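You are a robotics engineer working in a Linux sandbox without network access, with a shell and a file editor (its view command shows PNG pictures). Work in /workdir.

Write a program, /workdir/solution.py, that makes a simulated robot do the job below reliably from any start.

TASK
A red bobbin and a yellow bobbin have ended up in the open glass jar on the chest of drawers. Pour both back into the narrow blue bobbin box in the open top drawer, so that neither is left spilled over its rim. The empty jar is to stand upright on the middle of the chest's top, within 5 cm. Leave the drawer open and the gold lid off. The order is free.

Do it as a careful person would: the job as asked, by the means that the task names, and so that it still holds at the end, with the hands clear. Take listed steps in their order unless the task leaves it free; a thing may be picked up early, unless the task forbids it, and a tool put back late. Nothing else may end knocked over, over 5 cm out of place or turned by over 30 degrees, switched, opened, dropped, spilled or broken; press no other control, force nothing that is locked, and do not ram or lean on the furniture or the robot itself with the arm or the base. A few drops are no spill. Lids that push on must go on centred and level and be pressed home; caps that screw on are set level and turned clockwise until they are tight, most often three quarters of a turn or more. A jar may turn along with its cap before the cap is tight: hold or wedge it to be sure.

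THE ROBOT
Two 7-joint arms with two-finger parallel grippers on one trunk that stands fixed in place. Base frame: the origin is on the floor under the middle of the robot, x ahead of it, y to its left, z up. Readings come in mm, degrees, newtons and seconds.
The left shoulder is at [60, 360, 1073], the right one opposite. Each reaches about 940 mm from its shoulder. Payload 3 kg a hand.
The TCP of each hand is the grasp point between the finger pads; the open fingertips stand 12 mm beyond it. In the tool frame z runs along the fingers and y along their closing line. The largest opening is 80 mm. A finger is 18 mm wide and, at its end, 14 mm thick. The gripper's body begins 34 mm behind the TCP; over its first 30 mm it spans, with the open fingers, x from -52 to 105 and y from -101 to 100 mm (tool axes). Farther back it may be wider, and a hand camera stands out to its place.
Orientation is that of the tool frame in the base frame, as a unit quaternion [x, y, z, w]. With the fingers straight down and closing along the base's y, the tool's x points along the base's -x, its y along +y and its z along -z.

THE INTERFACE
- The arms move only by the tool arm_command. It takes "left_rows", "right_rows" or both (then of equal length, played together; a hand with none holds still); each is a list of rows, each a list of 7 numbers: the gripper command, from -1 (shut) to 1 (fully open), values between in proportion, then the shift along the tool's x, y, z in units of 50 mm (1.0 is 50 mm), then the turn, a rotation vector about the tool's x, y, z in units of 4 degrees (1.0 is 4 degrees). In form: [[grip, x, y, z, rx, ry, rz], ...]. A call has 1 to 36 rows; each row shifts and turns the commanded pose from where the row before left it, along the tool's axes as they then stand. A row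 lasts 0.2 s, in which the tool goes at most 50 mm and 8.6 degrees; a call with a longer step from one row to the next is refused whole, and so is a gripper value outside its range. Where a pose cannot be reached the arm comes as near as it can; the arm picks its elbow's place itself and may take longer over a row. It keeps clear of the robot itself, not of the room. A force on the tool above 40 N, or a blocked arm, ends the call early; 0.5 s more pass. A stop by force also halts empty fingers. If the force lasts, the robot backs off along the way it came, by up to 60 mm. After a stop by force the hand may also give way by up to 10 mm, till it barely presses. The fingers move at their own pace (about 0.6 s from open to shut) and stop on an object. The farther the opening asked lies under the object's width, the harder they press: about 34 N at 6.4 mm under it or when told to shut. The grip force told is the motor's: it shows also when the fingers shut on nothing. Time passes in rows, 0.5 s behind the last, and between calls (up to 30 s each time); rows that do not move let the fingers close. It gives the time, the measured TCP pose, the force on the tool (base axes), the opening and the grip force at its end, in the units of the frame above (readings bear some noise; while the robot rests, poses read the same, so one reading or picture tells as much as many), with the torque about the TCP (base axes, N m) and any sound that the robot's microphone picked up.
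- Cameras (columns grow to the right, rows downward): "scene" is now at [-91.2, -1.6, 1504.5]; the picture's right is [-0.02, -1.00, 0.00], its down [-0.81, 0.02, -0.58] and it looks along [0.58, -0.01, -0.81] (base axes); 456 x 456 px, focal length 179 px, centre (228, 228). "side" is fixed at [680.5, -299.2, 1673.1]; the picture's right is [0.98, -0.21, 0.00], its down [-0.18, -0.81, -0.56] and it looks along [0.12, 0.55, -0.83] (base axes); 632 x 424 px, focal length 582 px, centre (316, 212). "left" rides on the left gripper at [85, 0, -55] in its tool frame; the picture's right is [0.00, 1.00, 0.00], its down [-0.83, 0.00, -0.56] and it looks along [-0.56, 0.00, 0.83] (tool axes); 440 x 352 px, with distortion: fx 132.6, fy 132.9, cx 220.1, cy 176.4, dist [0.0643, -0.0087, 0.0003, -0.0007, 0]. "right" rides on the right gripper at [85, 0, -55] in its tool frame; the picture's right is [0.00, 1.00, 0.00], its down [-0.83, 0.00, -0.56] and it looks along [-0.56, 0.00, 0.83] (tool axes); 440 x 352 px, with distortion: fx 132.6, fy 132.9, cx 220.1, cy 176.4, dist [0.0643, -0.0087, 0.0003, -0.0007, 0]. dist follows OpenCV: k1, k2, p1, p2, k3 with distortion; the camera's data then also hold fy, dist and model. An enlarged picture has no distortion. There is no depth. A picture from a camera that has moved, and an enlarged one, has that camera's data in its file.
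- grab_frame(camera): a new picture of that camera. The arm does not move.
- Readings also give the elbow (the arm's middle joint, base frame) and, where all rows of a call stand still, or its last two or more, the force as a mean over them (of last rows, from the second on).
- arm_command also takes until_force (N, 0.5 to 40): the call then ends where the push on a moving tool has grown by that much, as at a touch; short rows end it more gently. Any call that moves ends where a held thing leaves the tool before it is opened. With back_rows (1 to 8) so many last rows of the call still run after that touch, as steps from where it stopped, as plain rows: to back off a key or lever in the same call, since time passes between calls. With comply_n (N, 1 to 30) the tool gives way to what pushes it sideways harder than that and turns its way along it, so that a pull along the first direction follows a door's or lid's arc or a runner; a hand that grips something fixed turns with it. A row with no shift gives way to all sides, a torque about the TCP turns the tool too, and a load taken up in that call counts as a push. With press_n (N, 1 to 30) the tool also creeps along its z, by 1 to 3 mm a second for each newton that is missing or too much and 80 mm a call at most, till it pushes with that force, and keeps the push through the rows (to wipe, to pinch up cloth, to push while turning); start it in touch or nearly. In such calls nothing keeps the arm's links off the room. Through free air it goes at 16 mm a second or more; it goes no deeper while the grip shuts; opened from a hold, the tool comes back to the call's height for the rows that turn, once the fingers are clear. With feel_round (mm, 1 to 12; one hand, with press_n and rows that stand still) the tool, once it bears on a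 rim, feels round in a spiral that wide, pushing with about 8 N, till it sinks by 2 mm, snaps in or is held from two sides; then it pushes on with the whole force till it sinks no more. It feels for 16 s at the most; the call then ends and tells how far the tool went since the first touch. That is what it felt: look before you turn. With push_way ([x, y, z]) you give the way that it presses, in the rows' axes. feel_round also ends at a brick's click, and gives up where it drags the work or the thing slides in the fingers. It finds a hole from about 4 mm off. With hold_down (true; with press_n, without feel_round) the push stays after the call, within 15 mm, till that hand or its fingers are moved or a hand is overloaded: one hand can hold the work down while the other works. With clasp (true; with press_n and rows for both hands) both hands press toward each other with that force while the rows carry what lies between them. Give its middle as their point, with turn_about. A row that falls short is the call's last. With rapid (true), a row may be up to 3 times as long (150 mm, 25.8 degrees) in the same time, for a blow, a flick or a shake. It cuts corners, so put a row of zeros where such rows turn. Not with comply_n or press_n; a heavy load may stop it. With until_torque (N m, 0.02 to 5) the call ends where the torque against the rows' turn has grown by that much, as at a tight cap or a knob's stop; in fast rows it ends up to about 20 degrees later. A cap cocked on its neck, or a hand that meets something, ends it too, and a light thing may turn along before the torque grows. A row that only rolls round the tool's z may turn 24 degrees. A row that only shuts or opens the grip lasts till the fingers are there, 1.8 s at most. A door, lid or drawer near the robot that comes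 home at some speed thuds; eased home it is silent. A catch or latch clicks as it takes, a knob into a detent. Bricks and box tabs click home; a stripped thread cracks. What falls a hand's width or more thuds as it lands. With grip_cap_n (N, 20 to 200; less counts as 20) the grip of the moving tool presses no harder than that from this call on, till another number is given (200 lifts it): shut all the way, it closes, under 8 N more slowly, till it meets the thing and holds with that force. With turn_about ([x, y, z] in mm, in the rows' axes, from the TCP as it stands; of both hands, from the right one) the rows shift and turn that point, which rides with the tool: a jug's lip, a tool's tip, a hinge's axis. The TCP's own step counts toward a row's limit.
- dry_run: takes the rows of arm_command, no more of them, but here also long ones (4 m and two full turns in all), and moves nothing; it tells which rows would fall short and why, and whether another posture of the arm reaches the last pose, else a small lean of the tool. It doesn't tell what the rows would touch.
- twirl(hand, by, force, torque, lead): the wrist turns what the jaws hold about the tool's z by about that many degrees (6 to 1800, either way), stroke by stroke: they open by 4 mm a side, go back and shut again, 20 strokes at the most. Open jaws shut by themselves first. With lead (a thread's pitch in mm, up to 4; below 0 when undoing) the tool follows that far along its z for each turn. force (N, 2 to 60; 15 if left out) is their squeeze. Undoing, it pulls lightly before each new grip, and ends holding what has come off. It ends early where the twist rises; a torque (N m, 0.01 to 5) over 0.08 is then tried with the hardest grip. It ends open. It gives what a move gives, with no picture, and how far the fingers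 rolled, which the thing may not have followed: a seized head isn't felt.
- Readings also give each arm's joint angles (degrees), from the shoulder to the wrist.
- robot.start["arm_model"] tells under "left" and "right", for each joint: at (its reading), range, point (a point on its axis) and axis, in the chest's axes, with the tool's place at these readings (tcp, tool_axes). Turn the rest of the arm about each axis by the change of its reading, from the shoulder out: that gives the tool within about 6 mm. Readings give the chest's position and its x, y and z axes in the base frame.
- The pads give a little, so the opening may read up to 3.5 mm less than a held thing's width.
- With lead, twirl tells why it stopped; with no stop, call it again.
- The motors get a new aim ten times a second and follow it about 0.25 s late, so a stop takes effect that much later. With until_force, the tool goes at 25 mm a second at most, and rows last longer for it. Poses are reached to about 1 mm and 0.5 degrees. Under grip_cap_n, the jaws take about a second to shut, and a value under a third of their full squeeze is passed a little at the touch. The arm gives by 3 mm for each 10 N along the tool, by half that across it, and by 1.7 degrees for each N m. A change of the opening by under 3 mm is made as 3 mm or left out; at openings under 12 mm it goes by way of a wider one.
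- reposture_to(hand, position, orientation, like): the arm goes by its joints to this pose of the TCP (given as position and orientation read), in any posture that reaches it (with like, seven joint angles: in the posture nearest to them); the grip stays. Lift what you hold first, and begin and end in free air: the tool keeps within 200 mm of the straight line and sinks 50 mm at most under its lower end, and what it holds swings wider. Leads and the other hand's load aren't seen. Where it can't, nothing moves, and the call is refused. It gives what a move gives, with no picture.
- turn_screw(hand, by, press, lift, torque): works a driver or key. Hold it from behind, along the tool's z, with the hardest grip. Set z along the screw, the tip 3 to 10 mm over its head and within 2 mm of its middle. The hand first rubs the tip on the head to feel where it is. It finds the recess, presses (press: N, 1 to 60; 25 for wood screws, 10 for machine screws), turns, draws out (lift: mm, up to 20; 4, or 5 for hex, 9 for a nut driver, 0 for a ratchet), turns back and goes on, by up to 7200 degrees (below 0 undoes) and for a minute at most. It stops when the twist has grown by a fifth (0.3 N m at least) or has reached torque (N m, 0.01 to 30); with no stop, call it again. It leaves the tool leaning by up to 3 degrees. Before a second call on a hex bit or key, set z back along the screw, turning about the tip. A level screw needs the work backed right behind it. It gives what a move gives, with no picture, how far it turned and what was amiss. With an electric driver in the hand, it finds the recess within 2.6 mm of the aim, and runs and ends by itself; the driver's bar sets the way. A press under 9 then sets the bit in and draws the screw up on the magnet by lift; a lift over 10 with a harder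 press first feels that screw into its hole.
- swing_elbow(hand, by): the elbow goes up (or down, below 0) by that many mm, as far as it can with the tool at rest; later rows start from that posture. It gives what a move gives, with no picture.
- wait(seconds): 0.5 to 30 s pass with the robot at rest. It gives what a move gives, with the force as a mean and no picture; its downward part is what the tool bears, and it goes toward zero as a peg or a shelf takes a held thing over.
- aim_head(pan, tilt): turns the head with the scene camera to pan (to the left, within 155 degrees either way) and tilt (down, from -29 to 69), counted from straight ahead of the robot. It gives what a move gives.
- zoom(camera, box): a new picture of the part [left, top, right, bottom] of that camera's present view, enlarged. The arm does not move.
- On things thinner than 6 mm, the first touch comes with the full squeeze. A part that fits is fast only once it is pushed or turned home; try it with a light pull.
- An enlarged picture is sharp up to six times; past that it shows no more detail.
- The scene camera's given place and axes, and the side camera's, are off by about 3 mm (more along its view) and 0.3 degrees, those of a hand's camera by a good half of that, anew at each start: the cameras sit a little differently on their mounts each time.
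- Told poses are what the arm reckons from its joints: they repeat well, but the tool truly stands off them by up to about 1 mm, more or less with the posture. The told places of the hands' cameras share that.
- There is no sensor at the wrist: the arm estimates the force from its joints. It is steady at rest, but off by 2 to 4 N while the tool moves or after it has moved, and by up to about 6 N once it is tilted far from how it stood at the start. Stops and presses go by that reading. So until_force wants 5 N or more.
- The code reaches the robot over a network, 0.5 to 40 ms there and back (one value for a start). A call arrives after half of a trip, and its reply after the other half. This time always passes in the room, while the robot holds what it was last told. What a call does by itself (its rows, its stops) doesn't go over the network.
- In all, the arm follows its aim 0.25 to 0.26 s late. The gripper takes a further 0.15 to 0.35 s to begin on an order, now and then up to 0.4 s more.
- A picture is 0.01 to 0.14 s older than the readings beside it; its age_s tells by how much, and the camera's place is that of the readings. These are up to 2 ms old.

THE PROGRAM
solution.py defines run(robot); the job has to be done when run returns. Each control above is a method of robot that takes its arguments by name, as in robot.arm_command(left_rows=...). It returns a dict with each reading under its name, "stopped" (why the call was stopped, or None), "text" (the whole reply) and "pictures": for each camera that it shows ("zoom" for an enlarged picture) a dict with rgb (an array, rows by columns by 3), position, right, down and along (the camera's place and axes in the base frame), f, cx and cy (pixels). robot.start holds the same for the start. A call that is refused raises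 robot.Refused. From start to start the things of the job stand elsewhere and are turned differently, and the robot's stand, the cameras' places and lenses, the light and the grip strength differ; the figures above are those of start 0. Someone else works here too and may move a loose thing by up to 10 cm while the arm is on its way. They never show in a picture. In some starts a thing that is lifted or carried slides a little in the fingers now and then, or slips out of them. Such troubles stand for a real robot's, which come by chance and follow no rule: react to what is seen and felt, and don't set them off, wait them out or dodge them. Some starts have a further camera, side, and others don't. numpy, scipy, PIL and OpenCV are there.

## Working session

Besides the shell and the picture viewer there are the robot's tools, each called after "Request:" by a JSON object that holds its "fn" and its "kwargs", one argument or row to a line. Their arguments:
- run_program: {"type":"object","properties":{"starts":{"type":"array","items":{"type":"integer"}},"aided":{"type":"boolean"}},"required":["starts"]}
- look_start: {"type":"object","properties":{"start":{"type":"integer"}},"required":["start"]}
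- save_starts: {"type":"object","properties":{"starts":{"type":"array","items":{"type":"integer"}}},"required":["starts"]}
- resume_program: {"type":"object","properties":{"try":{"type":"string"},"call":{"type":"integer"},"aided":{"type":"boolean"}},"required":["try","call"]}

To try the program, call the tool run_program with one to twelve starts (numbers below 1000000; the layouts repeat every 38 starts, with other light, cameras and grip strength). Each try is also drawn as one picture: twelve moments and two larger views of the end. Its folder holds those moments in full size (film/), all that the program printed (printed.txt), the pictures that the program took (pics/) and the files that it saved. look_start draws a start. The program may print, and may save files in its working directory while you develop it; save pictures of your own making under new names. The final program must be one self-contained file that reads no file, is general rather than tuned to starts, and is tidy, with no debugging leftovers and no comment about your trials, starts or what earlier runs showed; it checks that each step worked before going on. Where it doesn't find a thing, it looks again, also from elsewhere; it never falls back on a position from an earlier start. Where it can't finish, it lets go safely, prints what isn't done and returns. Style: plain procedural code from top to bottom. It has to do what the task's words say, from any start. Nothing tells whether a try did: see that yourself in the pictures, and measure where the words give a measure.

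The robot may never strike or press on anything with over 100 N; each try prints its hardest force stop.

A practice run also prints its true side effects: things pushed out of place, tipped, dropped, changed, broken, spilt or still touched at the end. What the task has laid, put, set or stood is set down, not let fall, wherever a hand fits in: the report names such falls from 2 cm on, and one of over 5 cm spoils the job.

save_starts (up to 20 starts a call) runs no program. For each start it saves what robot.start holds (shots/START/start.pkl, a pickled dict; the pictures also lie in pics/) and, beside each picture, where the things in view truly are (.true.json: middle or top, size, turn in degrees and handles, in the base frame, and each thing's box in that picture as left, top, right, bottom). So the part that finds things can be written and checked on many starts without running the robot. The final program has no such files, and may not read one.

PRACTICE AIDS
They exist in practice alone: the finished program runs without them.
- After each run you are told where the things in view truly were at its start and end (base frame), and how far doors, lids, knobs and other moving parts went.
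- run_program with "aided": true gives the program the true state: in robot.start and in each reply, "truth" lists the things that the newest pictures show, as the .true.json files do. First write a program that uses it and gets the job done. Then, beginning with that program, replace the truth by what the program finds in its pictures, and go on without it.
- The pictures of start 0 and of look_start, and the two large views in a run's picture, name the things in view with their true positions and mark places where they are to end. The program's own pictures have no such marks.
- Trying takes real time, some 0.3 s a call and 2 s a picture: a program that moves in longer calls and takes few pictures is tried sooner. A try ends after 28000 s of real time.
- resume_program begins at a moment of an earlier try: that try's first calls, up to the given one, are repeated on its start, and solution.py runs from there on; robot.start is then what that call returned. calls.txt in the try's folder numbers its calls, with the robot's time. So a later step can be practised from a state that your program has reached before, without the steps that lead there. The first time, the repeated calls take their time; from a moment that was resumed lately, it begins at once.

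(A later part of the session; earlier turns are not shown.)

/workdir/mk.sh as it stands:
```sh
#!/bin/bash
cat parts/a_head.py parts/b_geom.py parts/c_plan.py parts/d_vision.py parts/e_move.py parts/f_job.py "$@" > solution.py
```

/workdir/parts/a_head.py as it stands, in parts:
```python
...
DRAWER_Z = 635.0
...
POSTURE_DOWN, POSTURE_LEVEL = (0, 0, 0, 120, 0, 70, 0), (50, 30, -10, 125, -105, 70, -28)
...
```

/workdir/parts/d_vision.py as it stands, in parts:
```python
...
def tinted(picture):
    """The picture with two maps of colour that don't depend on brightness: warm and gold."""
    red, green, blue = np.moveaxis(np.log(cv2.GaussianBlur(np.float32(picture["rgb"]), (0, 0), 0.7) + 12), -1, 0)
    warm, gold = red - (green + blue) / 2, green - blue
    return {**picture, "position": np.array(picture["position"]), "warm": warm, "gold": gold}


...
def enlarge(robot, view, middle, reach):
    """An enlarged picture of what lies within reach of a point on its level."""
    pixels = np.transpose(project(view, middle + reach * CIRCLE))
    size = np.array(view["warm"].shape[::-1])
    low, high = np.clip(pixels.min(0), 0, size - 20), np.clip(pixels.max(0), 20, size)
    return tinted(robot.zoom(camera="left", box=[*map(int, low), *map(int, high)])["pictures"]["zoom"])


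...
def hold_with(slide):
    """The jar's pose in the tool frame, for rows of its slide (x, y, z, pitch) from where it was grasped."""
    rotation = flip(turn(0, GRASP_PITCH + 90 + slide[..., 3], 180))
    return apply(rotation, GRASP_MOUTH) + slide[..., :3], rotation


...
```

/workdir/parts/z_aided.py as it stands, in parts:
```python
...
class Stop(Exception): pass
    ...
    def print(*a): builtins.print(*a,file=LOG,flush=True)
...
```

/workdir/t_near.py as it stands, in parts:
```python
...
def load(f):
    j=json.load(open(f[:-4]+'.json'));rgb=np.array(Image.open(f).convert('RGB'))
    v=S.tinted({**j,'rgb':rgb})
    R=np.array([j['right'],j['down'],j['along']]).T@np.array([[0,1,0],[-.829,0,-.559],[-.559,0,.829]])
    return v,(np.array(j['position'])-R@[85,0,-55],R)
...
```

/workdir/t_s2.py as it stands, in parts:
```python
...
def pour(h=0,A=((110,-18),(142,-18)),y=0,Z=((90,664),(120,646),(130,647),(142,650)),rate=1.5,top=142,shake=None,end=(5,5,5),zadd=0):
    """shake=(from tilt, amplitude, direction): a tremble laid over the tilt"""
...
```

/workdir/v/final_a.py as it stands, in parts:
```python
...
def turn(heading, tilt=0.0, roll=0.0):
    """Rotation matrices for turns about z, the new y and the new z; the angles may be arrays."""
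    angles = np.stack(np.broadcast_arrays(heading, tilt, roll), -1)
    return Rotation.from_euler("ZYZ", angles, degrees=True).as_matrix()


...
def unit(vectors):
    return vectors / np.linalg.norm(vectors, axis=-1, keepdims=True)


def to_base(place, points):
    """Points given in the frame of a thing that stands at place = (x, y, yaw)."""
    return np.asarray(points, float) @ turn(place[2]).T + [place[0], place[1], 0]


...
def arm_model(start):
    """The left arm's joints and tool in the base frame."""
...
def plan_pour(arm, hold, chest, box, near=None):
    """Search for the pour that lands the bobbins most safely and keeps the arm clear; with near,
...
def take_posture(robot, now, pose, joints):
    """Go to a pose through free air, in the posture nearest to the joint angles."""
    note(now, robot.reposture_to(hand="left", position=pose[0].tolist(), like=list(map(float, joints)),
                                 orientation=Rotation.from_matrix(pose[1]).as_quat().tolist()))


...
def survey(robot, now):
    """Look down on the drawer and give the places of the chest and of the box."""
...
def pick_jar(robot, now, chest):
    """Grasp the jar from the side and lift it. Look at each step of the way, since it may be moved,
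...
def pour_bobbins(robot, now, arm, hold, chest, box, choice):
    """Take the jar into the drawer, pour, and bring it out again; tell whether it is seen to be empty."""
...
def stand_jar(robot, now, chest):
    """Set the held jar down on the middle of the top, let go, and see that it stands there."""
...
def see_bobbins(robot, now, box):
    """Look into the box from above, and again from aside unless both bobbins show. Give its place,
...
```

View /workdir/v/all_024_start133.png

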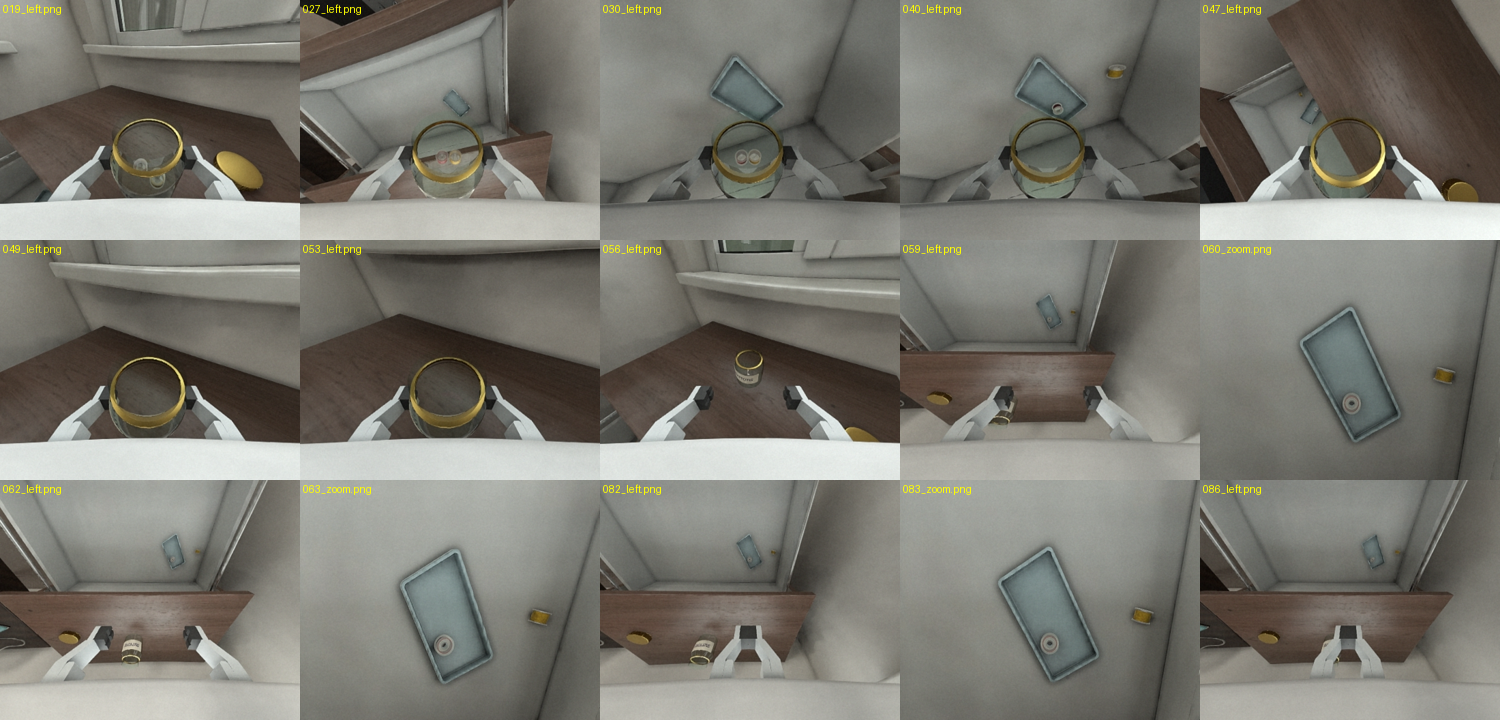

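View /workdir/v/all_024_start135.png

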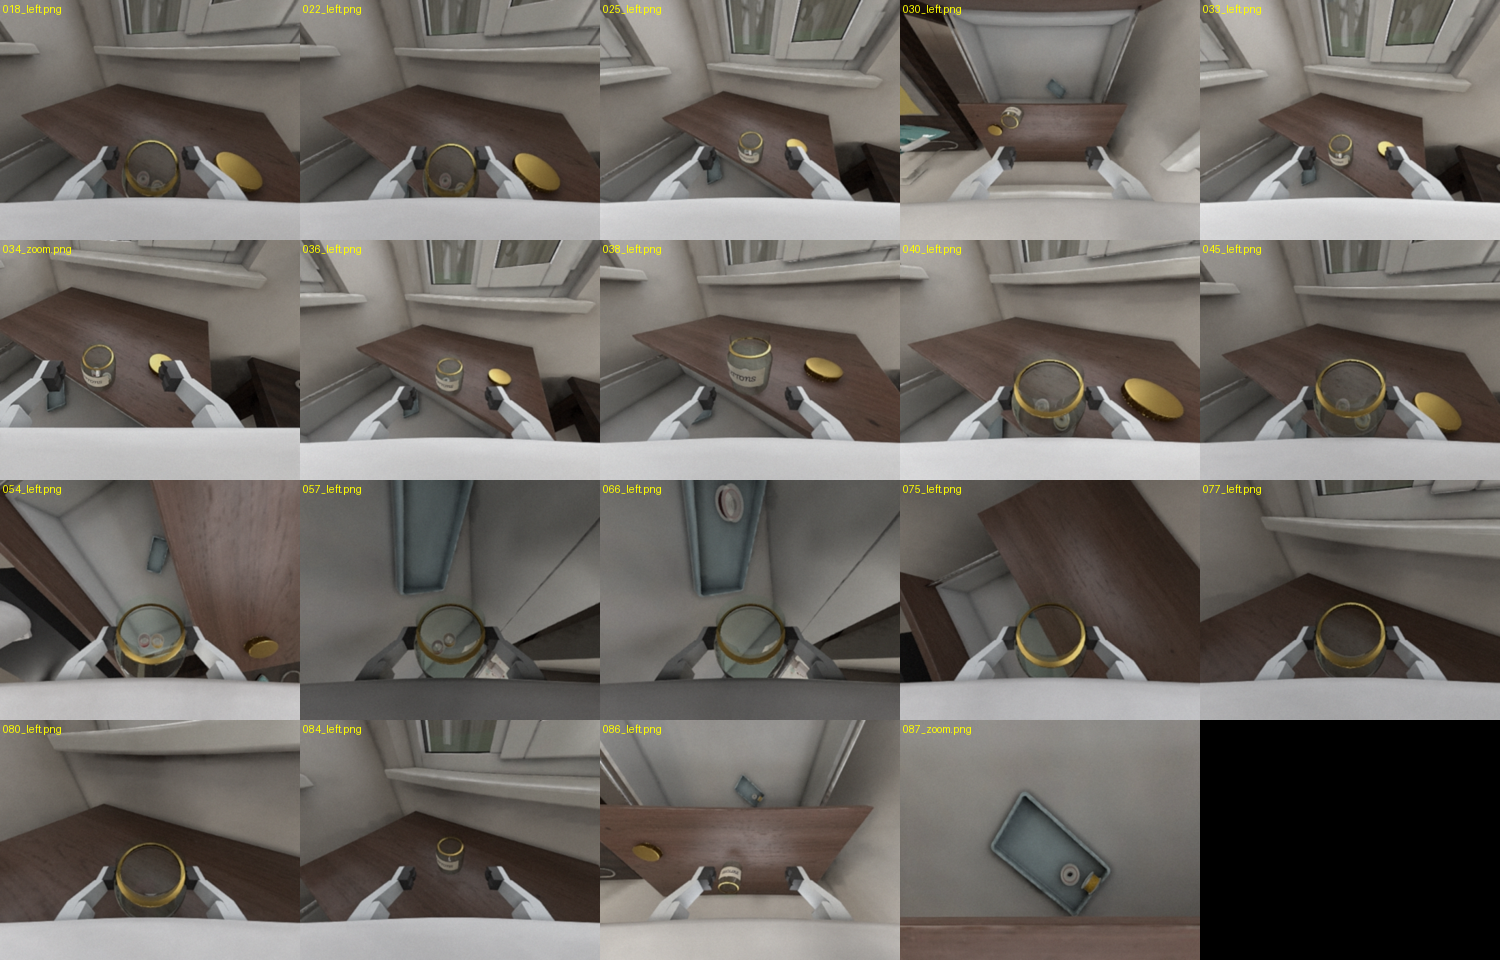

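```bash
cd /workdir && cp solution.py v/final_b.py && mkdir -p v/parts_b && cp parts/*.py v/parts_b/ && ls runs | sed 's/_start.*//' | uniq -c | tr '\n' ' ' && ls -d runs/*start26* runs/*start86* && for f in parts/x1.py parts/x2.py parts/x3.py parts/x4.py parts/x5.py; do echo "## $f"; cat $f; done; python3 -c "
from PIL import Image;print(Image.open('runs/024_start133/pics/060_zoom.png').size)"; ls runs/018_start86/pics | grep png | tr '\n' ' '
```

```text
      1 003       1 004       3 005       8 006       1 007      12 008       1 009       1 010      12 011      12 012       1 013      12 014      12 015       3 016      12 017      12 018       6 019      12 020      12 021      12 022       3 023      12 024 runs/011_start26
runs/013_start26
runs/018_start86
runs/023_start86
## parts/x1.py
EXP='''
S=S+[0,0,4,0,0,0]
for amp in (3,5,8):
    d=np.r_[turn(h)[:,0],0,0,0]
    go([S+amp*d,S-amp*d]*4+[S],step=50);look('shake%d'%amp)
for amp in (8,15):
    d=np.r_[0,0,0,0,0,1]
    go([S+[0,0,6,0,0,0]+k*amp*d for k in (0,1,-1,1,-1,0)],spin=8);look('roll%d'%amp)
for t_ in (146,150,154,158):
    go([S+[0,0,2*(t_-142),0,t_-142,0]],spin=1.5,step=4);look(t_)
'''
## parts/x2.py
def run(robot):
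    r=robot.start
    D=turn(0,180,0)
    r=move(robot,r,[(np.array([700,270,1080.]),tool_pose(r)[1])],OPEN)
    r=take_posture(robot,(np.array([600,400,1000.]),D),[0,0,0,120,0,70,0])
    z=robot.grab_frame(camera='left');print([(x['centre'],x['tilt']) for x in z['truth'] if x['name']=='thread bobbin'],r['left_joint angles'])
    robot.zoom(camera='left',box=[150,30,300,150])
    robot.zoom(camera='left',box=[165,80,240,140])
## parts/x3.py
def run(robot):
    now=dict(robot.start);arm=arm_model(robot.start)
    chest,box=survey(robot,now)
    print(settle_bobbins(robot,now,arm,chest,box))
## parts/x4.py


def run(robot):
    import pickle
    now = dict(robot.start)
    chest, box = survey(robot, now)
    jar = seek_jar(robot, now, chest)
    for above, behind, step in ((80, 110, 35), (0, 65, 25), (0, 0, 10)):
        move(robot, now, [beside(jar, above, behind)], OPEN, step)
        jar, score = find_jar(look(robot), jar, (120, 120))
    out = []
    for down in (0, 14):
        for pitch in ((0, 10, 18, 24, 30, 36, 44, 54) if not down else (54, 44, 36, 30, 24, 18, 10, 0, -8)):
            rotation = hold_with(np.array([0, 0, 0, pitch]))[1]
            slide = np.r_[rotation @ [0, 0, -down], pitch]
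            move(robot, now, [tool_for(jar_pose(upright(jar)), hold_with(slide))], OPEN, 10)
            out.append((slide, tool_pose(now), robot.grab_frame(camera="left")["pictures"]["left"]))
    pickle.dump((jar, out), open("ring.pkl", "wb"))
## parts/x5.py


def tip_out(robot, now, hold, pour, shake):
    move(robot, now, [tool_for(jar_pose(pour[0]), hold)], SHUT, step=12, spin=3)
    out = []
    for state in blend(pour, [2, 2, 4, 2]):
        move(robot, now, [tool_for(jar_pose(state), hold)], SHUT, step=6, spin=1.5)
        truth = robot.grab_frame(camera="left")["truth"]
        mouth, axes = jar_at(tool_pose(now), hold)
        d = [round(float(-((np.array(t["centre"]) - mouth) @ axes)[2])) if t["centre"][2] > 652 else "B" for t in truth if t["name"] == "thread bobbin"]
        out.append(f"{state[4]:.0f}:" + ",".join(map(str, d)))
    open("exit.txt", "w").write(" ".join(out))
    raise KeyboardInterrupt


_run = run
def run(robot):
    global retrace, swing_to
    _r, _s = retrace, swing_to
    import os
    retrace = lambda *a: (_ for _ in ()).throw(KeyboardInterrupt())
    try:
        _run(robot)
    except KeyboardInterrupt:
        pass
(440, 351)
000_left.png 000_right.png 000_scene.png 000_side.png 003_left.png 006_left.png 007_zoom.png 009_left.png 011_left.png 013_left.png 018_left.png 027_left.png 030_left.png 040_left.png 049_left.png 051_left.png 055_left.png 059_left.png 061_left.png 062_zoom.png 067_left.png 069_left.png 070_zoom.png 075_left.png 077_left.png 078_zoom.png 083_left.png 085_left.png 086_zoom.png 091_left.png 093_left.png 094_zoom.png 099_left.png 101_left.png 102_zoom.png 107_left.png 109_left.png 110_zoom.png 115_left.png 117_left.png 118_zoom.png 
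```

View /workdir/v/lastzoom_024.png

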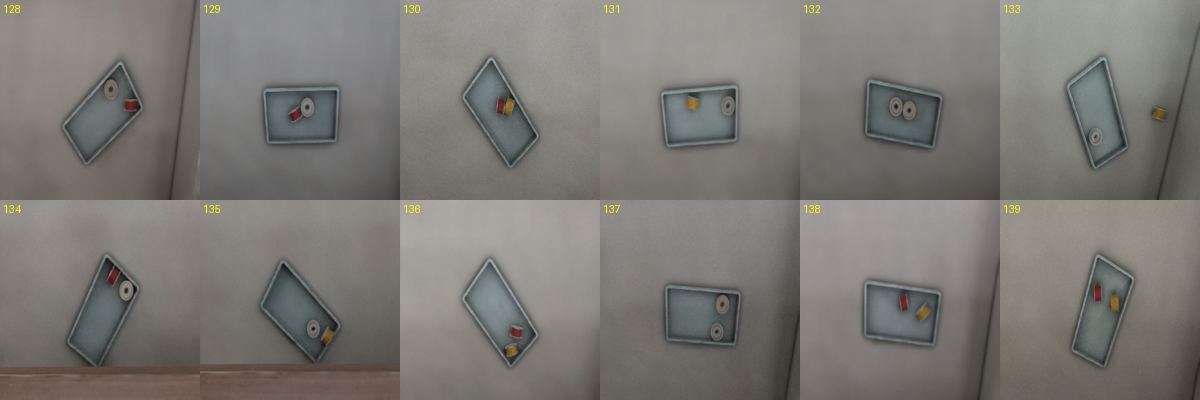

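```bash
cd /workdir && cat > parts/x6.py <<'E'


_tip_out = tip_out
def tip_out(robot, now, hold, pour, shake):
    rng = np.random.default_rng(int(now["time"] * 10))
    d = unit(CH[:2] + [-330, 0] - pour[2][:2])
    a = np.radians(pour[0][3]); side = np.array([-np.sin(a), np.cos(a)])
    side = side * np.sign(side @ d)
    off = np.r_[side * rng.uniform(18, 42), 14, 0, 0, 0]
    _tip_out(robot, now, hold, [s + off for s in pour], shake)


def run(robot):
    import pickle
    global CH
    now, arm = dict(robot.start), arm_model(robot.start)
    chest, box = survey(robot, now); CH = chest
    choice = plan_pour(arm, hold_with(np.zeros(4)), chest, box)
    hold = pick_jar(robot, now, chest)
    pour_bobbins(robot, now, arm, hold, chest, box, choice)
    stand_jar(robot, now, chest)
    box, inside, spot = see_bobbins(robot, now, box)
    out = []
    for part in to_base(chest, [(-315, y, DRAWER_Z) for y in (-140, 140)]):
        take_posture(robot, now, (np.array([part[0] + 30, part[1], 1020]), turn(0, 180)), POSTURE_DOWN)
        g = robot.grab_frame(camera="left")
        out.append((enlarge(robot, tinted(g["pictures"]["left"]), part, 190), g["truth"]))
    pickle.dump((chest, box, inside, spot, out, arm), open("spill.pkl", "wb"))
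E
./mk.sh parts/x6.py
```

```text
(no output)
```

Request:
{"fn": "run_program", "kwargs": {
  "starts": [0,1,3,5,7,10,14,19,21,24,26,32],
  "aided": true
}}

```text
start 0: the program ran to its end; ended at 113 s after 59 calls; force stops 0; side effects: none; picture: runs/025_start0/film.png
truly, at the start (base frame, mm): button jar middle [700.0, 108.0, 896.0], turned -90.0 degrees; bobbin box top [568.0, 292.0, 638.0], turned 93.0 degrees; cloth chest top top [798.0, 270.0, 850.0], turned -90.0 degrees; thread bobbin middle [700.0, 121.0, 860.0], turned -90.0 degrees; bobbin box middle [568.0, 292.0, 643.0], turned 93.0 degrees; thread bobbin middle [700.0, 95.0, 860.0], turned -90.0 degrees; jar lid middle [800.0, -12.0, 857.0], turned -90.0 degrees
truly, at the end (base frame, mm): button jar middle [795.0, 277.0, 896.0], turned -90.0 degrees; bobbin box top [568.0, 292.0, 638.0], turned 93.0 degrees; cloth chest top top [798.0, 270.0, 850.0], turned -90.0 degrees; thread bobbin middle [450.0, 550.0, 646.0], turned -82.0 degrees; bobbin box middle [568.0, 292.0, 643.0], turned 93.0 degrees; thread bobbin middle [632.0, 403.0, 646.0], turned 13.0 degrees; top cloth chest drawer middle [423.0, 270.0, 684.0], slid to 310.0 (shut 0.0, open 313.0)
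truly, parts that move: top cloth chest drawer slides from 0 (shut) to 313 (open) mm: 310 at the start, 310 to 310 on the way, 310 at the end; middle cloth chest drawer slides from 0 (shut) to 313 (open) mm: 0 at the start, 0 to 0 on the way, 0 at the end

start 1: the program ran to its end; ended at 115 s after 57 calls; force stops 0; side effects: none; picture: runs/025_start1/film.png
truly, at the start (base frame, mm): button jar middle [750.0, 77.0, 896.0], turned -90.0 degrees; bobbin box top [552.0, 359.0, 638.0], turned -158.0 degrees; cloth chest top top [848.0, 270.0, 850.0], turned -90.0 degrees; thread bobbin middle [750.0, 90.0, 860.0], turned -90.0 degrees; bobbin box middle [552.0, 359.0, 643.0], turned -158.0 degrees; thread bobbin middle [750.0, 64.0, 860.0], turned -90.0 degrees; jar lid middle [850.0, -43.0, 857.0], turned -90.0 degrees
truly, at the end (base frame, mm): button jar middle [850.0, 263.0, 896.0], turned -90.0 degrees; bobbin box top [552.0, 359.0, 638.0], turned -158.0 degrees; cloth chest top top [848.0, 270.0, 850.0], turned -90.0 degrees; thread bobbin middle [396.0, 220.0, 646.0], turned -14.0 degrees; bobbin box middle [552.0, 359.0, 643.0], turned -158.0 degrees; thread bobbin middle [520.0, 247.0, 641.0], turned 91.0 degrees; top cloth chest drawer middle [473.0, 270.0, 684.0], slid to 310.0 (shut 0.0, open 313.0)
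truly, parts that move: top cloth chest drawer slides from 0 (shut) to 313 (open) mm: 310 at the start, 310 to 310 on the way, 310 at the end; middle cloth chest drawer slides from 0 (shut) to 313 (open) mm: 0 at the start, 0 to 0 on the way, 0 at the end

start 3: the program crashed; ended at 45 s after 17 calls; force stops 0; side effects: none; picture: runs/025_start3/film.png
truly, at the start (base frame, mm): button jar middle [700.0, 82.0, 896.0], turned -90.0 degrees; bobbin box top [500.0, 356.0, 638.0], turned 129.0 degrees; cloth chest top top [798.0, 270.0, 850.0], turned -90.0 degrees; thread bobbin middle [700.0, 95.0, 860.0], turned -90.0 degrees; bobbin box middle [500.0, 356.0, 643.0], turned 129.0 degrees; thread bobbin middle [700.0, 69.0, 860.0], turned -90.0 degrees; jar lid middle [800.0, -38.0, 857.0], turned -90.0 degrees
truly, at the end (base frame, mm): button jar middle [679.0, 143.0, 896.0], turned -91.0 degrees; bobbin box top [500.0, 356.0, 638.0], turned 129.0 degrees; cloth chest top top [798.0, 270.0, 850.0], turned -90.0 degrees; thread bobbin middle [665.0, 142.0, 864.0], turned -43.0 degrees; bobbin box middle [500.0, 356.0, 643.0], turned 129.0 degrees; thread bobbin middle [689.0, 128.0, 860.0], turned -153.0 degrees; jar lid middle [800.0, -38.0, 857.0], turned -90.0 degrees; top cloth chest drawer middle [423.0, 270.0, 684.0], slid to 310.0 (shut 0.0, open 313.0)
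truly, parts that move: top cloth chest drawer slides from 0 (shut) to 313 (open) mm: 310 at the start, 310 to 310 on the way, 310 at the end
Traceback (most recent call last):
  File "solution.py", line 792, in run
    pour_bobbins(robot, now, arm, hold, chest, box, choice)
    ~~~~~~~~~~~~^^^^^^^^^^^^^^^^^^^^^^^^^^^^^^^^^^^^^^^^^^^
  File "solution.py", line 678, in pour_bobbins
    move(robot, now, jar_path(hold, [lifted, HALFWAY, way_in[0]]), SHUT)
    ~~~~^^^^^^^^^^^^^^^^^^^^^^^^^^^^^^^^^^^^^^^^^^^^^^^^^^^^^^^^^^^^^^^^
  File "solution.py", line 487, in move
    note(now, robot.arm_command(**{hand + "_rows": rows[first:first + 36]}))
    ~~~~^^^^^^^^^^^^^^^^^^^^^^^^^^^^^^^^^^^^^^^^^^^^^^^^^^^^^^^^^^^^^^^^^^^^
  File "solution.py", line 463, in note
    raise Setback(reading["stopped"])
<run_path>.Setback: stopped in row 7 (left hand): the held thing left the tool; the commanded pose is now the measured one

start 5: the program ran to its end; ended at 120 s after 55 calls; force stops 0; side effects: none; picture: runs/025_start5/film.png
truly, at the start (base frame, mm): button jar middle [767.0, 150.0, 896.0], turned -90.0 degrees; bobbin box top [545.0, 418.0, 638.0], turned -52.0 degrees; cloth chest top top [898.0, 270.0, 850.0], turned -90.0 degrees; thread bobbin middle [767.0, 163.0, 860.0], turned -90.0 degrees; bobbin box middle [545.0, 418.0, 643.0], turned -52.0 degrees; thread bobbin middle [767.0, 137.0, 860.0], turned -90.0 degrees
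truly, at the end (base frame, mm): button jar middle [899.0, 268.0, 896.0], turned -90.0 degrees; bobbin box top [545.0, 418.0, 638.0], turned -52.0 degrees; cloth chest top top [898.0, 270.0, 850.0], turned -90.0 degrees; thread bobbin middle [486.0, 376.0, 641.0], turned 18.0 degrees; bobbin box middle [545.0, 418.0, 643.0], turned -52.0 degrees; thread bobbin middle [495.0, 406.0, 641.0], turned 38.0 degrees; top cloth chest drawer middle [522.0, 270.0, 684.0], slid to 310.0 (shut 0.0, open 313.0)
truly, parts that move: top cloth chest drawer slides from 0 (shut) to 313 (open) mm: 310 at the start, 310 to 310 on the way, 310 at the end; middle cloth chest drawer slides from 0 (shut) to 313 (open) mm: 0 at the start, 0 to 0 on the way, 0 at the end

start 7: the program ran to its end; ended at 112 s after 57 calls; force stops 0; side effects: none; picture: runs/025_start7/film.png
truly, at the start (base frame, mm): button jar middle [743.0, 150.0, 896.0], turned -90.0 degrees; bobbin box top [609.0, 290.0, 638.0], turned 161.0 degrees; cloth chest top top [898.0, 270.0, 850.0], turned -90.0 degrees; thread bobbin middle [743.0, 163.0, 860.0], turned -90.0 degrees; bobbin box middle [609.0, 290.0, 643.0], turned 161.0 degrees; thread bobbin middle [743.0, 137.0, 860.0], turned -90.0 degrees; jar lid middle [843.0, 30.0, 857.0], turned -90.0 degrees
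truly, at the end (base frame, mm): button jar middle [901.0, 269.0, 896.0], turned -90.0 degrees; bobbin box top [609.0, 290.0, 638.0], turned 161.0 degrees; cloth chest top top [898.0, 270.0, 850.0], turned -90.0 degrees; thread bobbin middle [576.0, 294.0, 645.0], turned 5.0 degrees; bobbin box middle [609.0, 290.0, 643.0], turned 161.0 degrees; thread bobbin middle [529.0, 273.0, 646.0], turned 59.0 degrees; top cloth chest drawer middle [523.0, 270.0, 684.0], slid to 310.0 (shut 0.0, open 313.0)
truly, parts that move: top cloth chest drawer slides from 0 (shut) to 313 (open) mm: 310 at the start, 310 to 310 on the way, 310 at the end; middle cloth chest drawer slides from 0 (shut) to 313 (open) mm: 0 at the start, 0 to 0 on the way, 0 at the end

start 10: the program ran to its end; ended at 110 s after 59 calls; force stops 0; side effects: none; picture: runs/025_start10/film.png
truly, at the start (base frame, mm): button jar middle [809.0, 150.0, 896.0], turned -90.0 degrees; bobbin box top [716.0, 319.0, 638.0], turned 1.0 degrees; cloth chest top top [948.0, 270.0, 850.0], turned -90.0 degrees; thread bobbin middle [809.0, 163.0, 860.0], turned -90.0 degrees; bobbin box middle [716.0, 319.0, 643.0], turned 1.0 degrees; thread bobbin middle [809.0, 137.0, 860.0], turned -90.0 degrees
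truly, at the end (base frame, mm): button jar middle [951.0, 267.0, 896.0], turned -90.0 degrees; bobbin box top [716.0, 319.0, 638.0], turned 1.0 degrees; cloth chest top top [948.0, 270.0, 850.0], turned -90.0 degrees; thread bobbin middle [746.0, 303.0, 650.0], turned 26.0 degrees; bobbin box middle [716.0, 319.0, 643.0], turned 1.0 degrees; thread bobbin middle [601.0, 550.0, 646.0], turned -172.0 degrees; top cloth chest drawer middle [572.0, 270.0, 684.0], slid to 310.0 (shut 0.0, open 313.0)
truly, parts that move: top cloth chest drawer slides from 0 (shut) to 313 (open) mm: 310 at the start, 310 to 310 on the way, 310 at the end; middle cloth chest drawer slides from 0 (shut) to 313 (open) mm: 0 at the start, 0 to 0 on the way, 0 at the end

start 14: the program ran to its end; ended at 110 s after 54 calls; force stops 0; side effects: none; picture: runs/025_start14/film.png
truly, at the start (base frame, mm): button jar middle [700.0, 120.0, 896.0], turned -90.0 degrees; bobbin box top [470.0, 436.0, 638.0], turned -53.0 degrees; cloth chest top top [798.0, 270.0, 850.0], turned -90.0 degrees; thread bobbin middle [700.0, 133.0, 860.0], turned -90.0 degrees; bobbin box middle [470.0, 436.0, 643.0], turned -53.0 degrees; thread bobbin middle [700.0, 107.0, 860.0], turned -90.0 degrees; jar lid middle [800.0, 0.0, 857.0], turned -90.0 degrees
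truly, at the end (base frame, mm): button jar middle [799.0, 275.0, 896.0], turned -90.0 degrees; bobbin box top [470.0, 436.0, 638.0], turned -53.0 degrees; cloth chest top top [798.0, 270.0, 850.0], turned -90.0 degrees; thread bobbin middle [451.0, 459.0, 650.0], turned -75.0 degrees; bobbin box middle [470.0, 436.0, 643.0], turned -53.0 degrees; thread bobbin middle [474.0, 456.0, 645.0], turned -94.0 degrees; top cloth chest drawer middle [423.0, 270.0, 684.0], slid to 310.0 (shut 0.0, open 313.0)
truly, parts that move: top cloth chest drawer slides from 0 (shut) to 313 (open) mm: 310 at the start, 310 to 310 on the way, 310 at the end; middle cloth chest drawer slides from 0 (shut) to 313 (open) mm: 0 at the start, 0 to 0 on the way, 0 at the end

start 19: the program ran to its end; ended at 111 s after 53 calls; force stops 0; side effects: none; picture: runs/025_start19/film.png
truly, at the start (base frame, mm): button jar middle [719.0, 150.0, 896.0], turned -90.0 degrees; bobbin box top [559.0, 431.0, 638.0], turned -151.0 degrees; cloth chest top top [848.0, 270.0, 850.0], turned -90.0 degrees; thread bobbin middle [719.0, 163.0, 860.0], turned -90.0 degrees; bobbin box middle [559.0, 431.0, 643.0], turned -151.0 degrees; thread bobbin middle [719.0, 137.0, 860.0], turned -90.0 degrees; jar lid middle [819.0, 30.0, 857.0], turned -90.0 degrees
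truly, at the end (base frame, mm): button jar middle [847.0, 269.0, 896.0], turned -91.0 degrees; bobbin box top [559.0, 431.0, 638.0], turned -151.0 degrees; cloth chest top top [848.0, 270.0, 850.0], turned -90.0 degrees; thread bobbin middle [513.0, 424.0, 650.0], turned -95.0 degrees; bobbin box middle [559.0, 431.0, 643.0], turned -151.0 degrees; thread bobbin middle [524.0, 403.0, 645.0], turned 53.0 degrees; top cloth chest drawer middle [473.0, 270.0, 684.0], slid to 310.0 (shut 0.0, open 313.0)
truly, parts that move: top cloth chest drawer slides from 0 (shut) to 313 (open) mm: 310 at the start, 310 to 310 on the way, 310 at the end; middle cloth chest drawer slides from 0 (shut) to 313 (open) mm: 0 at the start, 0 to 0 on the way, 0 at the end

start 21: the program crashed; ended at 64 s after 28 calls; force stops 0; side effects: button jar tipped; button jar was dropped, not set down; picture: runs/025_start21/film.png
truly, at the start (base frame, mm): button jar middle [668.0, 150.0, 896.0], turned -90.0 degrees; bobbin box top [627.0, 335.0, 638.0], turned 52.0 degrees; cloth chest top top [848.0, 270.0, 850.0], turned -90.0 degrees; thread bobbin middle [668.0, 163.0, 860.0], turned -90.0 degrees; bobbin box middle [627.0, 335.0, 643.0], turned 52.0 degrees; thread bobbin middle [668.0, 137.0, 860.0], turned -90.0 degrees; jar lid middle [768.0, 30.0, 857.0], turned -90.0 degrees
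truly, at the end (base frame, mm): button jar middle [443.0, 228.0, 670.0], turned -80.0 degrees; bobbin box top [627.0, 335.0, 638.0], turned 52.0 degrees; cloth chest top top [848.0, 270.0, 850.0], turned -90.0 degrees; thread bobbin middle [437.0, 227.0, 645.0], turned 32.0 degrees; bobbin box middle [627.0, 335.0, 643.0], turned 52.0 degrees; thread bobbin middle [480.0, 230.0, 649.0], turned 98.0 degrees; jar lid middle [768.0, 30.0, 857.0], turned -90.0 degrees; top cloth chest drawer middle [473.0, 270.0, 684.0], slid to 309.8 (shut 0.0, open 313.0)
truly, parts that move: top cloth chest drawer slides from 0 (shut) to 313 (open) mm: 310 at the start, 309.8 to 310 on the way, 309.8 at the end
Traceback (most recent call last):
  File "solution.py", line 792, in run
    pour_bobbins(robot, now, arm, hold, chest, box, choice)
    ~~~~~~~~~~~~^^^^^^^^^^^^^^^^^^^^^^^^^^^^^^^^^^^^^^^^^^^
  File "solution.py", line 682, in pour_bobbins
    move(robot, now, jar_path(hold, way_in[:2]), SHUT)
    ~~~~^^^^^^^^^^^^^^^^^^^^^^^^^^^^^^^^^^^^^^^^^^^^^^
  File "solution.py", line 487, in move
    note(now, robot.arm_command(**{hand + "_rows": rows[first:first + 36]}))
    ~~~~^^^^^^^^^^^^^^^^^^^^^^^^^^^^^^^^^^^^^^^^^^^^^^^^^^^^^^^^^^^^^^^^^^^^
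  File "solution.py", line 463, in note
    raise Setback(reading["stopped"])
<run_path>.Setback: stopped in row 4 (left hand): the held thing left the tool; the commanded pose is now the measured one

start 24: the program ran to its end; ended at 112 s after 58 calls; force stops 0; side effects: none; picture: runs/025_start24/film.png
truly, at the start (base frame, mm): button jar middle [717.0, 150.0, 896.0], turned -90.0 degrees; bobbin box top [560.0, 419.0, 638.0], turned -96.0 degrees; cloth chest top top [848.0, 270.0, 850.0], turned -90.0 degrees; thread bobbin middle [717.0, 163.0, 860.0], turned -90.0 degrees; bobbin box middle [560.0, 419.0, 643.0], turned -96.0 degrees; thread bobbin middle [717.0, 137.0, 860.0], turned -90.0 degrees
truly, at the end (base frame, mm): button jar middle [846.0, 267.0, 896.0], turned -89.0 degrees; bobbin box top [560.0, 419.0, 638.0], turned -96.0 degrees; cloth chest top top [848.0, 270.0, 850.0], turned -90.0 degrees; thread bobbin middle [378.0, 291.0, 645.0], turned -102.0 degrees; bobbin box middle [560.0, 419.0, 643.0], turned -96.0 degrees; thread bobbin middle [408.0, 374.0, 646.0], turned 3.0 degrees; top cloth chest drawer middle [472.0, 270.0, 684.0], slid to 310.0 (shut 0.0, open 313.0)
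truly, parts that move: top cloth chest drawer slides from 0 (shut) to 313 (open) mm: 310 at the start, 310 to 310 on the way, 310 at the end; middle cloth chest drawer slides from 0 (shut) to 313 (open) mm: 0 at the start, 0 to 0 on the way, 0 at the end

start 26: the program ran to its end; ended at 113 s after 59 calls; force stops 0; side effects: none; picture: runs/025_start26/film.png
truly, at the start (base frame, mm): button jar middle [700.0, 134.0, 896.0], turned -90.0 degrees; bobbin box top [576.0, 344.0, 638.0], turned -104.0 degrees; cloth chest top top [798.0, 320.0, 850.0], turned -90.0 degrees; thread bobbin middle [700.0, 147.0, 860.0], turned -90.0 degrees; bobbin box middle [576.0, 344.0, 643.0], turned -104.0 degrees; thread bobbin middle [700.0, 121.0, 860.0], turned -90.0 degrees
truly, at the end (base frame, mm): button jar middle [799.0, 323.0, 896.0], turned -90.0 degrees; bobbin box top [576.0, 344.0, 638.0], turned -104.0 degrees; cloth chest top top [798.0, 320.0, 850.0], turned -90.0 degrees; thread bobbin middle [512.0, 398.0, 646.0], turned -46.0 degrees; bobbin box middle [576.0, 344.0, 643.0], turned -104.0 degrees; thread bobbin middle [566.0, 375.0, 649.0], turned 120.0 degrees; top cloth chest drawer middle [423.0, 320.0, 684.0], slid to 310.0 (shut 0.0, open 313.0)
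truly, parts that move: top cloth chest drawer slides from 0 (shut) to 313 (open) mm: 310 at the start, 310 to 310 on the way, 310 at the end; middle cloth chest drawer slides from 0 (shut) to 313 (open) mm: 0 at the start, 0 to 0 on the way, 0 at the end

start 32: the program crashed; ended at 43 s after 17 calls; force stops 0; side effects: button jar tipped; button jar was dropped, not set down; picture: runs/025_start32/film.png
truly, at the start (base frame, mm): button jar middle [701.0, 200.0, 896.0], turned -90.0 degrees; bobbin box top [622.0, 382.0, 638.0], turned -3.0 degrees; cloth chest top top [848.0, 320.0, 850.0], turned -90.0 degrees; thread bobbin middle [701.0, 213.0, 860.0], turned -90.0 degrees; bobbin box middle [622.0, 382.0, 643.0], turned -3.0 degrees
truly, at the end (base frame, mm): button jar middle [557.0, 282.0, 671.0], turned 72.0 degrees; bobbin box top [622.0, 382.0, 638.0], turned -3.0 degrees; cloth chest top top [848.0, 320.0, 850.0], turned -90.0 degrees; thread bobbin middle [563.0, 270.0, 647.0], turned 54.0 degrees; bobbin box middle [622.0, 382.0, 643.0], turned -3.0 degrees; thread bobbin middle [545.0, 279.0, 650.0], turned 168.0 degrees; jar lid middle [801.0, 80.0, 857.0], turned -90.0 degrees; top cloth chest drawer middle [472.0, 320.0, 684.0], slid to 310.1 (shut 0.0, open 313.0)
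truly, parts that move: top cloth chest drawer slides from 0 (shut) to 313 (open) mm: 310 at the start, 310 to 310.1 on the way, 310.1 at the end
Traceback (most recent call last):
  File "solution.py", line 792, in run
    pour_bobbins(robot, now, arm, hold, chest, box, choice)
    ~~~~~~~~~~~~^^^^^^^^^^^^^^^^^^^^^^^^^^^^^^^^^^^^^^^^^^^
  File "solution.py", line 678, in pour_bobbins
    move(robot, now, jar_path(hold, [lifted, HALFWAY, way_in[0]]), SHUT)
    ~~~~^^^^^^^^^^^^^^^^^^^^^^^^^^^^^^^^^^^^^^^^^^^^^^^^^^^^^^^^^^^^^^^^
  File "solution.py", line 487, in move
    note(now, robot.arm_command(**{hand + "_rows": rows[first:first + 36]}))
    ~~~~^^^^^^^^^^^^^^^^^^^^^^^^^^^^^^^^^^^^^^^^^^^^^^^^^^^^^^^^^^^^^^^^^^^^
  File "solution.py", line 463, in note
    raise Setback(reading["stopped"])
<run_path>.Setback: stopped in row 12 (left hand): the held thing left the tool; the commanded pose is now the measured one
```

```bash
cd /workdir && for s in 3 21 32; do echo == $s; awk '{printf "%s:%s:%s ", $1,$2,substr($4,1,4)}' runs/025_start$s/calls.txt; echo; done; echo == 83; awk '{printf "%s:%s:%s ", $1,$2,substr($4,1,4)}' runs/018_start83/calls.txt; cat runs/018_start83/printed.txt; ls runs/025_start21/pics | grep png | tr '\n' ' '; python3 - <<'E'
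import pickle
d=pickle.load(open('runs/025_start1/spill.pkl','rb'))
for t in d[4][0][1]: print(t)
print(d[4][0][0]['rgb'].shape)
E
```

```text
== 3
1:2.9:arm_ 2:5.1:repo 3:5.1:grab 4:32.0:repo 5:32.0:grab 6:32.1:zoom 7:34.1:arm_ 8:34.1:grab 9:36.2:arm_ 10:36.2:grab 11:38.2:arm_ 12:38.2:grab 13:39.0:arm_ 14:41.2:arm_ 15:42.5:arm_ 16:42.5:grab 17:44.7:arm_ 
== 21
1:3.1:arm_ 2:5.0:repo 3:5.0:grab 4:32.3:repo 5:32.3:grab 6:32.3:zoom 7:34.1:arm_ 8:34.1:grab 9:35.5:arm_ 10:35.5:grab 11:37.5:arm_ 12:37.5:grab 13:38.3:arm_ 14:40.5:arm_ 15:41.8:arm_ 16:41.8:grab 17:47.0:arm_ 18:48.3:repo 19:49.8:repo 20:51.1:repo 21:52.4:repo 22:54.0:arm_ 23:55.7:arm_ 24:57.1:repo 25:58.5:repo 26:60.0:repo 27:61.3:repo 28:63.6:arm_ 
== 32
1:2.7:arm_ 2:4.4:repo 3:4.5:grab 4:31.1:repo 5:31.2:grab 6:31.2:zoom 7:32.5:arm_ 8:32.5:grab 9:33.9:arm_ 10:33.9:grab 11:36.0:arm_ 12:36.0:grab 13:36.8:arm_ 14:38.4:arm_ 15:39.7:arm_ 16:39.8:grab 17:43.0:arm_ 
== 83
1:2.4:arm_ 2:3.6:repo 3:3.6:grab 4:31.2:repo 5:31.2:grab 6:31.2:zoom 7:32.5:arm_ 8:32.6:grab 9:34.0:arm_ 10:34.0:grab 11:36.1:arm_ 12:36.1:grab 13:36.9:arm_ 14:38.8:arm_ 15:40.1:arm_ 16:40.1:grab 17:43.4:arm_ 18:44.9:wait 19:45.6:arm_ 20:48.0:repo 21:48.1:grab 22:74.1:repo 23:74.2:grab 24:74.2:zoom 25:74.4:zoom 26:74.6:zoom 27:74.8:zoom 28:76.2:repo 29:76.2:grab 30:76.3:zoom 31:76.5:zoom 32:76.7:zoom 33:76.9:zoom 34:78.7:repo 35:78.7:grab 36:78.7:zoom 37:78.9:zoom 38:79.1:zoom 39:79.3:zoom 40:81.0:wait 41:81.8:arm_ 42:84.9:repo 43:85.0:grab 44:109.7:repo 45:109.8:grab 46:109.8:zoom 47:110.0:zoom 48:110.2:zoom 49:110.4:zoom 50:112.0:repo 51:112.0:grab 52:112.0:zoom 53:112.2:zoom 54:112.4:zoom 55:112.6:zoom 56:114.3:repo 57:114.4:grab 58:114.4:zoom 59:114.6:zoom 60:114.8:zoom 61:115.0:zoom 62:116.7:wait 63:117.4:arm_ 64:120.6:repo 65:120.6:grab 66:144.8:repo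 67:144.8:grab 68:144.8:zoom 69:145.0:zoom 70:145.2:zoom 71:145.4:zoom 72:147.0:repo 73:147.0:grab 74:147.1:zoom 75:147.3:zoom 76:147.4:zoom 77:147.7:zoom 78:149.6:repo 79:149.6:grab 80:149.6:zoom 81:149.8:zoom 82:150.0:zoom 83:150.2:zoom 84:151.9:wait 85:152.7:arm_ 86:155.8:repo 87:155.8:grab 88:180.2:repo 89:180.3:grab 90:180.3:zoom 91:180.5:zoom 92:180.7:zoom 93:180.9:zoom 94:182.5:repo 95:182.5:grab 96:182.5:zoom 97:182.7:zoom 98:182.9:zoom 99:183.1:zoom 100:184.9:repo 101:184.9:grab 102:184.9:zoom 103:185.2:zoom 104:185.3:zoom 105:185.5:zoom 106:187.2:wait 107:188.0:arm_ 108:191.1:repo 109:191.1:grab 110:215.9:repo 111:215.9:grab 112:216.0:zoom 113:216.2:zoom 114:216.4:zoom 115:216.6:zoom 116:218.7:repo 117:218.7:grab 118:218.8:zoom 119:218.9:zoom 120:219.1:zoom 121:219.2:zoom 122:221.7:repo 123:221.8:grab 124:221.8:zoom 125:221.9:zoom 126:222.1:zoom 127:222.3:zoom 128:224.0:wait 129:224.7:arm_ 130:228.6:repo 131:228.7:grab 132:231.1:repo 133:231.1:grab 134:231.1:zoom 135:231.9:arm_ 136:233.9:repo 137:233.9:grab 138:235.7:repo 139:235.7:grab 140:235.8:zoom Setback: stopped in row 14 (left hand): the held thing left the tool; the commanded pose is now the measured one
Setback: no upright jar is seen on the chest
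Setback: no upright jar is seen on the chest
Setback: no upright jar is seen on the chest
Setback: no upright jar is seen on the chest
Setback: no upright jar is seen on the chest
Not done: 0 of the two bobbins seen lying in the box.
Not done: the jar doesn't stand on the middle of the top.
000_left.png 000_right.png 000_scene.png 000_side.png 004_left.png 007_left.png 008_zoom.png 010_left.png 012_left.png 015_left.png 019_left.png {'name': 'button jar', 'centre': [850.0, 263.0, 896.0], 'size': [72.0, 72.0, 93.0], 'yaw': -90.0, 'tilt': 0, 'foot_top_z': [850.0, 943.0]}
{'name': 'bobbin box', 'top': [552.0, 359.0, 638.0], 'size': [106.0, 54.0], 'yaw': -158.0}
{'name': 'cloth chest top', 'top': [848.0, 270.0, 850.0], 'size': [688.0, 408.0], 'yaw': -90.0}
{'name': 'thread bobbin', 'centre': [396.0, 220.0, 646.0], 'size': [20.0, 20.0, 12.0], 'yaw': -14.0, 'tilt': 90, 'foot_top_z': [634.0, 658.0]}
{'name': 'bobbin box', 'centre': [552.0, 359.0, 643.0], 'size': [115.0, 62.0, 16.0], 'yaw': -158.0, 'tilt': 0, 'foot_top_z': [635.0, 651.0]}
{'name': 'thread bobbin', 'centre': [520.0, 247.0, 641.0], 'size': [20.0, 20.0, 12.0], 'yaw': 91.0, 'tilt': 0, 'foot_top_z': [635.0, 647.0]}
{'name': 'jar lid', 'centre': [850.0, -43.0, 857.0], 'size': [61.0, 61.0, 15.0], 'yaw': -90.0, 'tilt': 0, 'foot_top_z': [850.0, 865.0]}
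{'name': 'top cloth chest drawer', 'centre': [473.0, 270.0, 684.0], 'handles': [[316.0, 445.0, 714.0], [316.0, 95.0, 714.0]], 'moves': 'slides', 'axis': [-1.0, 0.0, 0.0], 'now': 310.0, 'shut_open': [0.0, 313.0]}
(351, 440, 3)
```

View /workdir/runs/025_start21/film.png

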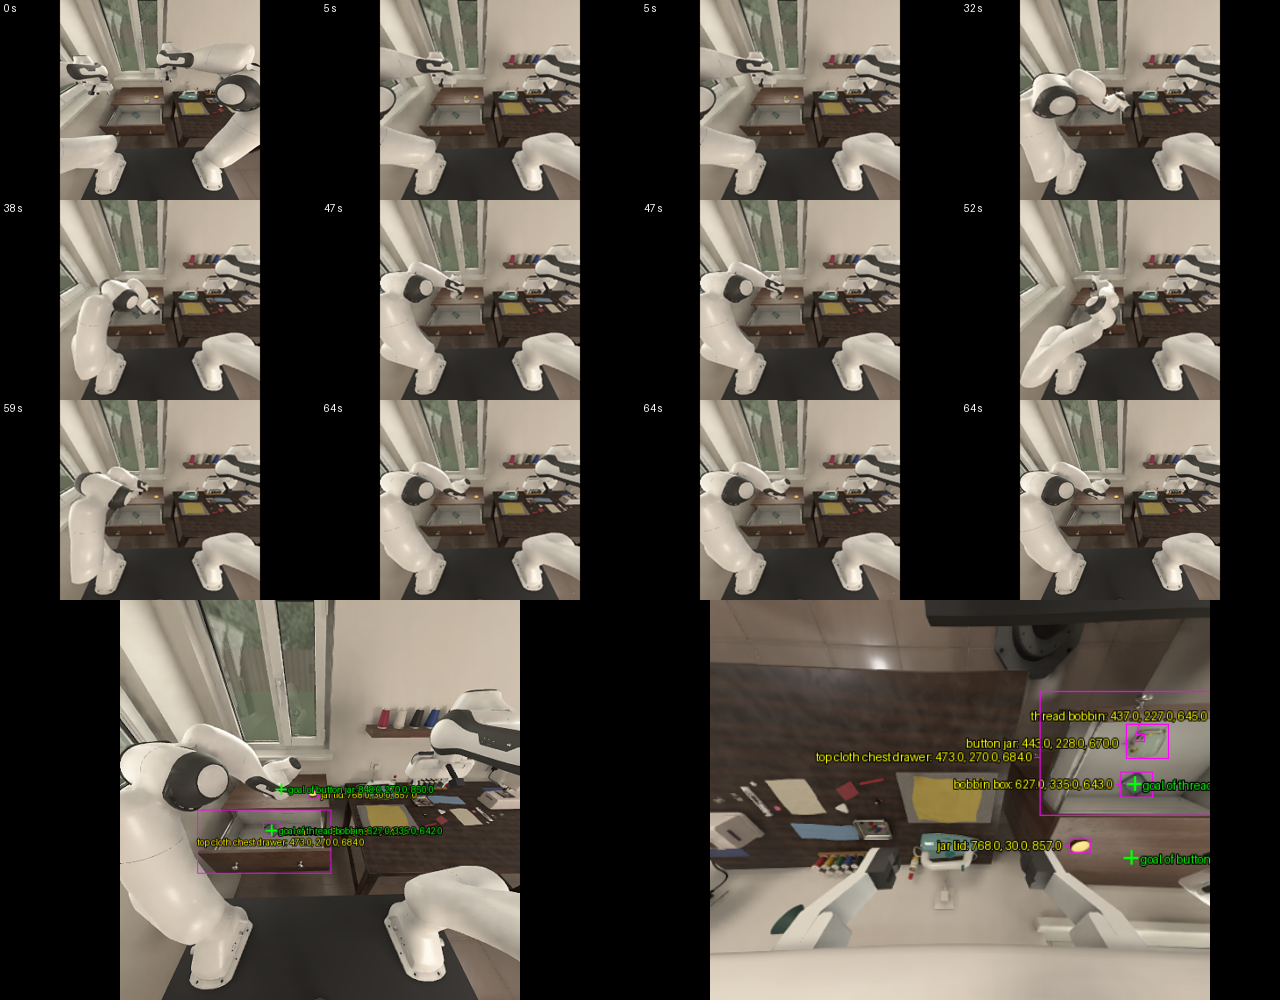

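```bash
cd /workdir && cat > parts/x7.py <<'E'


def run(robot):
    import pickle
    now, arm = dict(robot.start), arm_model(robot.start)
    now.update(robot.wait(seconds=1))
    chest, box = survey(robot, now)
    out = []
    for part in to_base(chest, [(-315, y, DRAWER_Z) for y in (-140, 140)]):
        take_posture(robot, now, (np.array([part[0] + 30, part[1], 1020]), turn(0, 180)), POSTURE_DOWN)
        g = robot.grab_frame(camera="left")
        out.append((enlarge(robot, tinted(g["pictures"]["left"]), part, 190), g["truth"]))
    pickle.dump((chest, box, 0, None, out, arm), open("spill.pkl", "wb"))
    print([t for t in g["truth"] if t["name"] == "button jar"], arm["range"].tolist())
E
./mk.sh parts/x7.py
```

```text
(no output)
```

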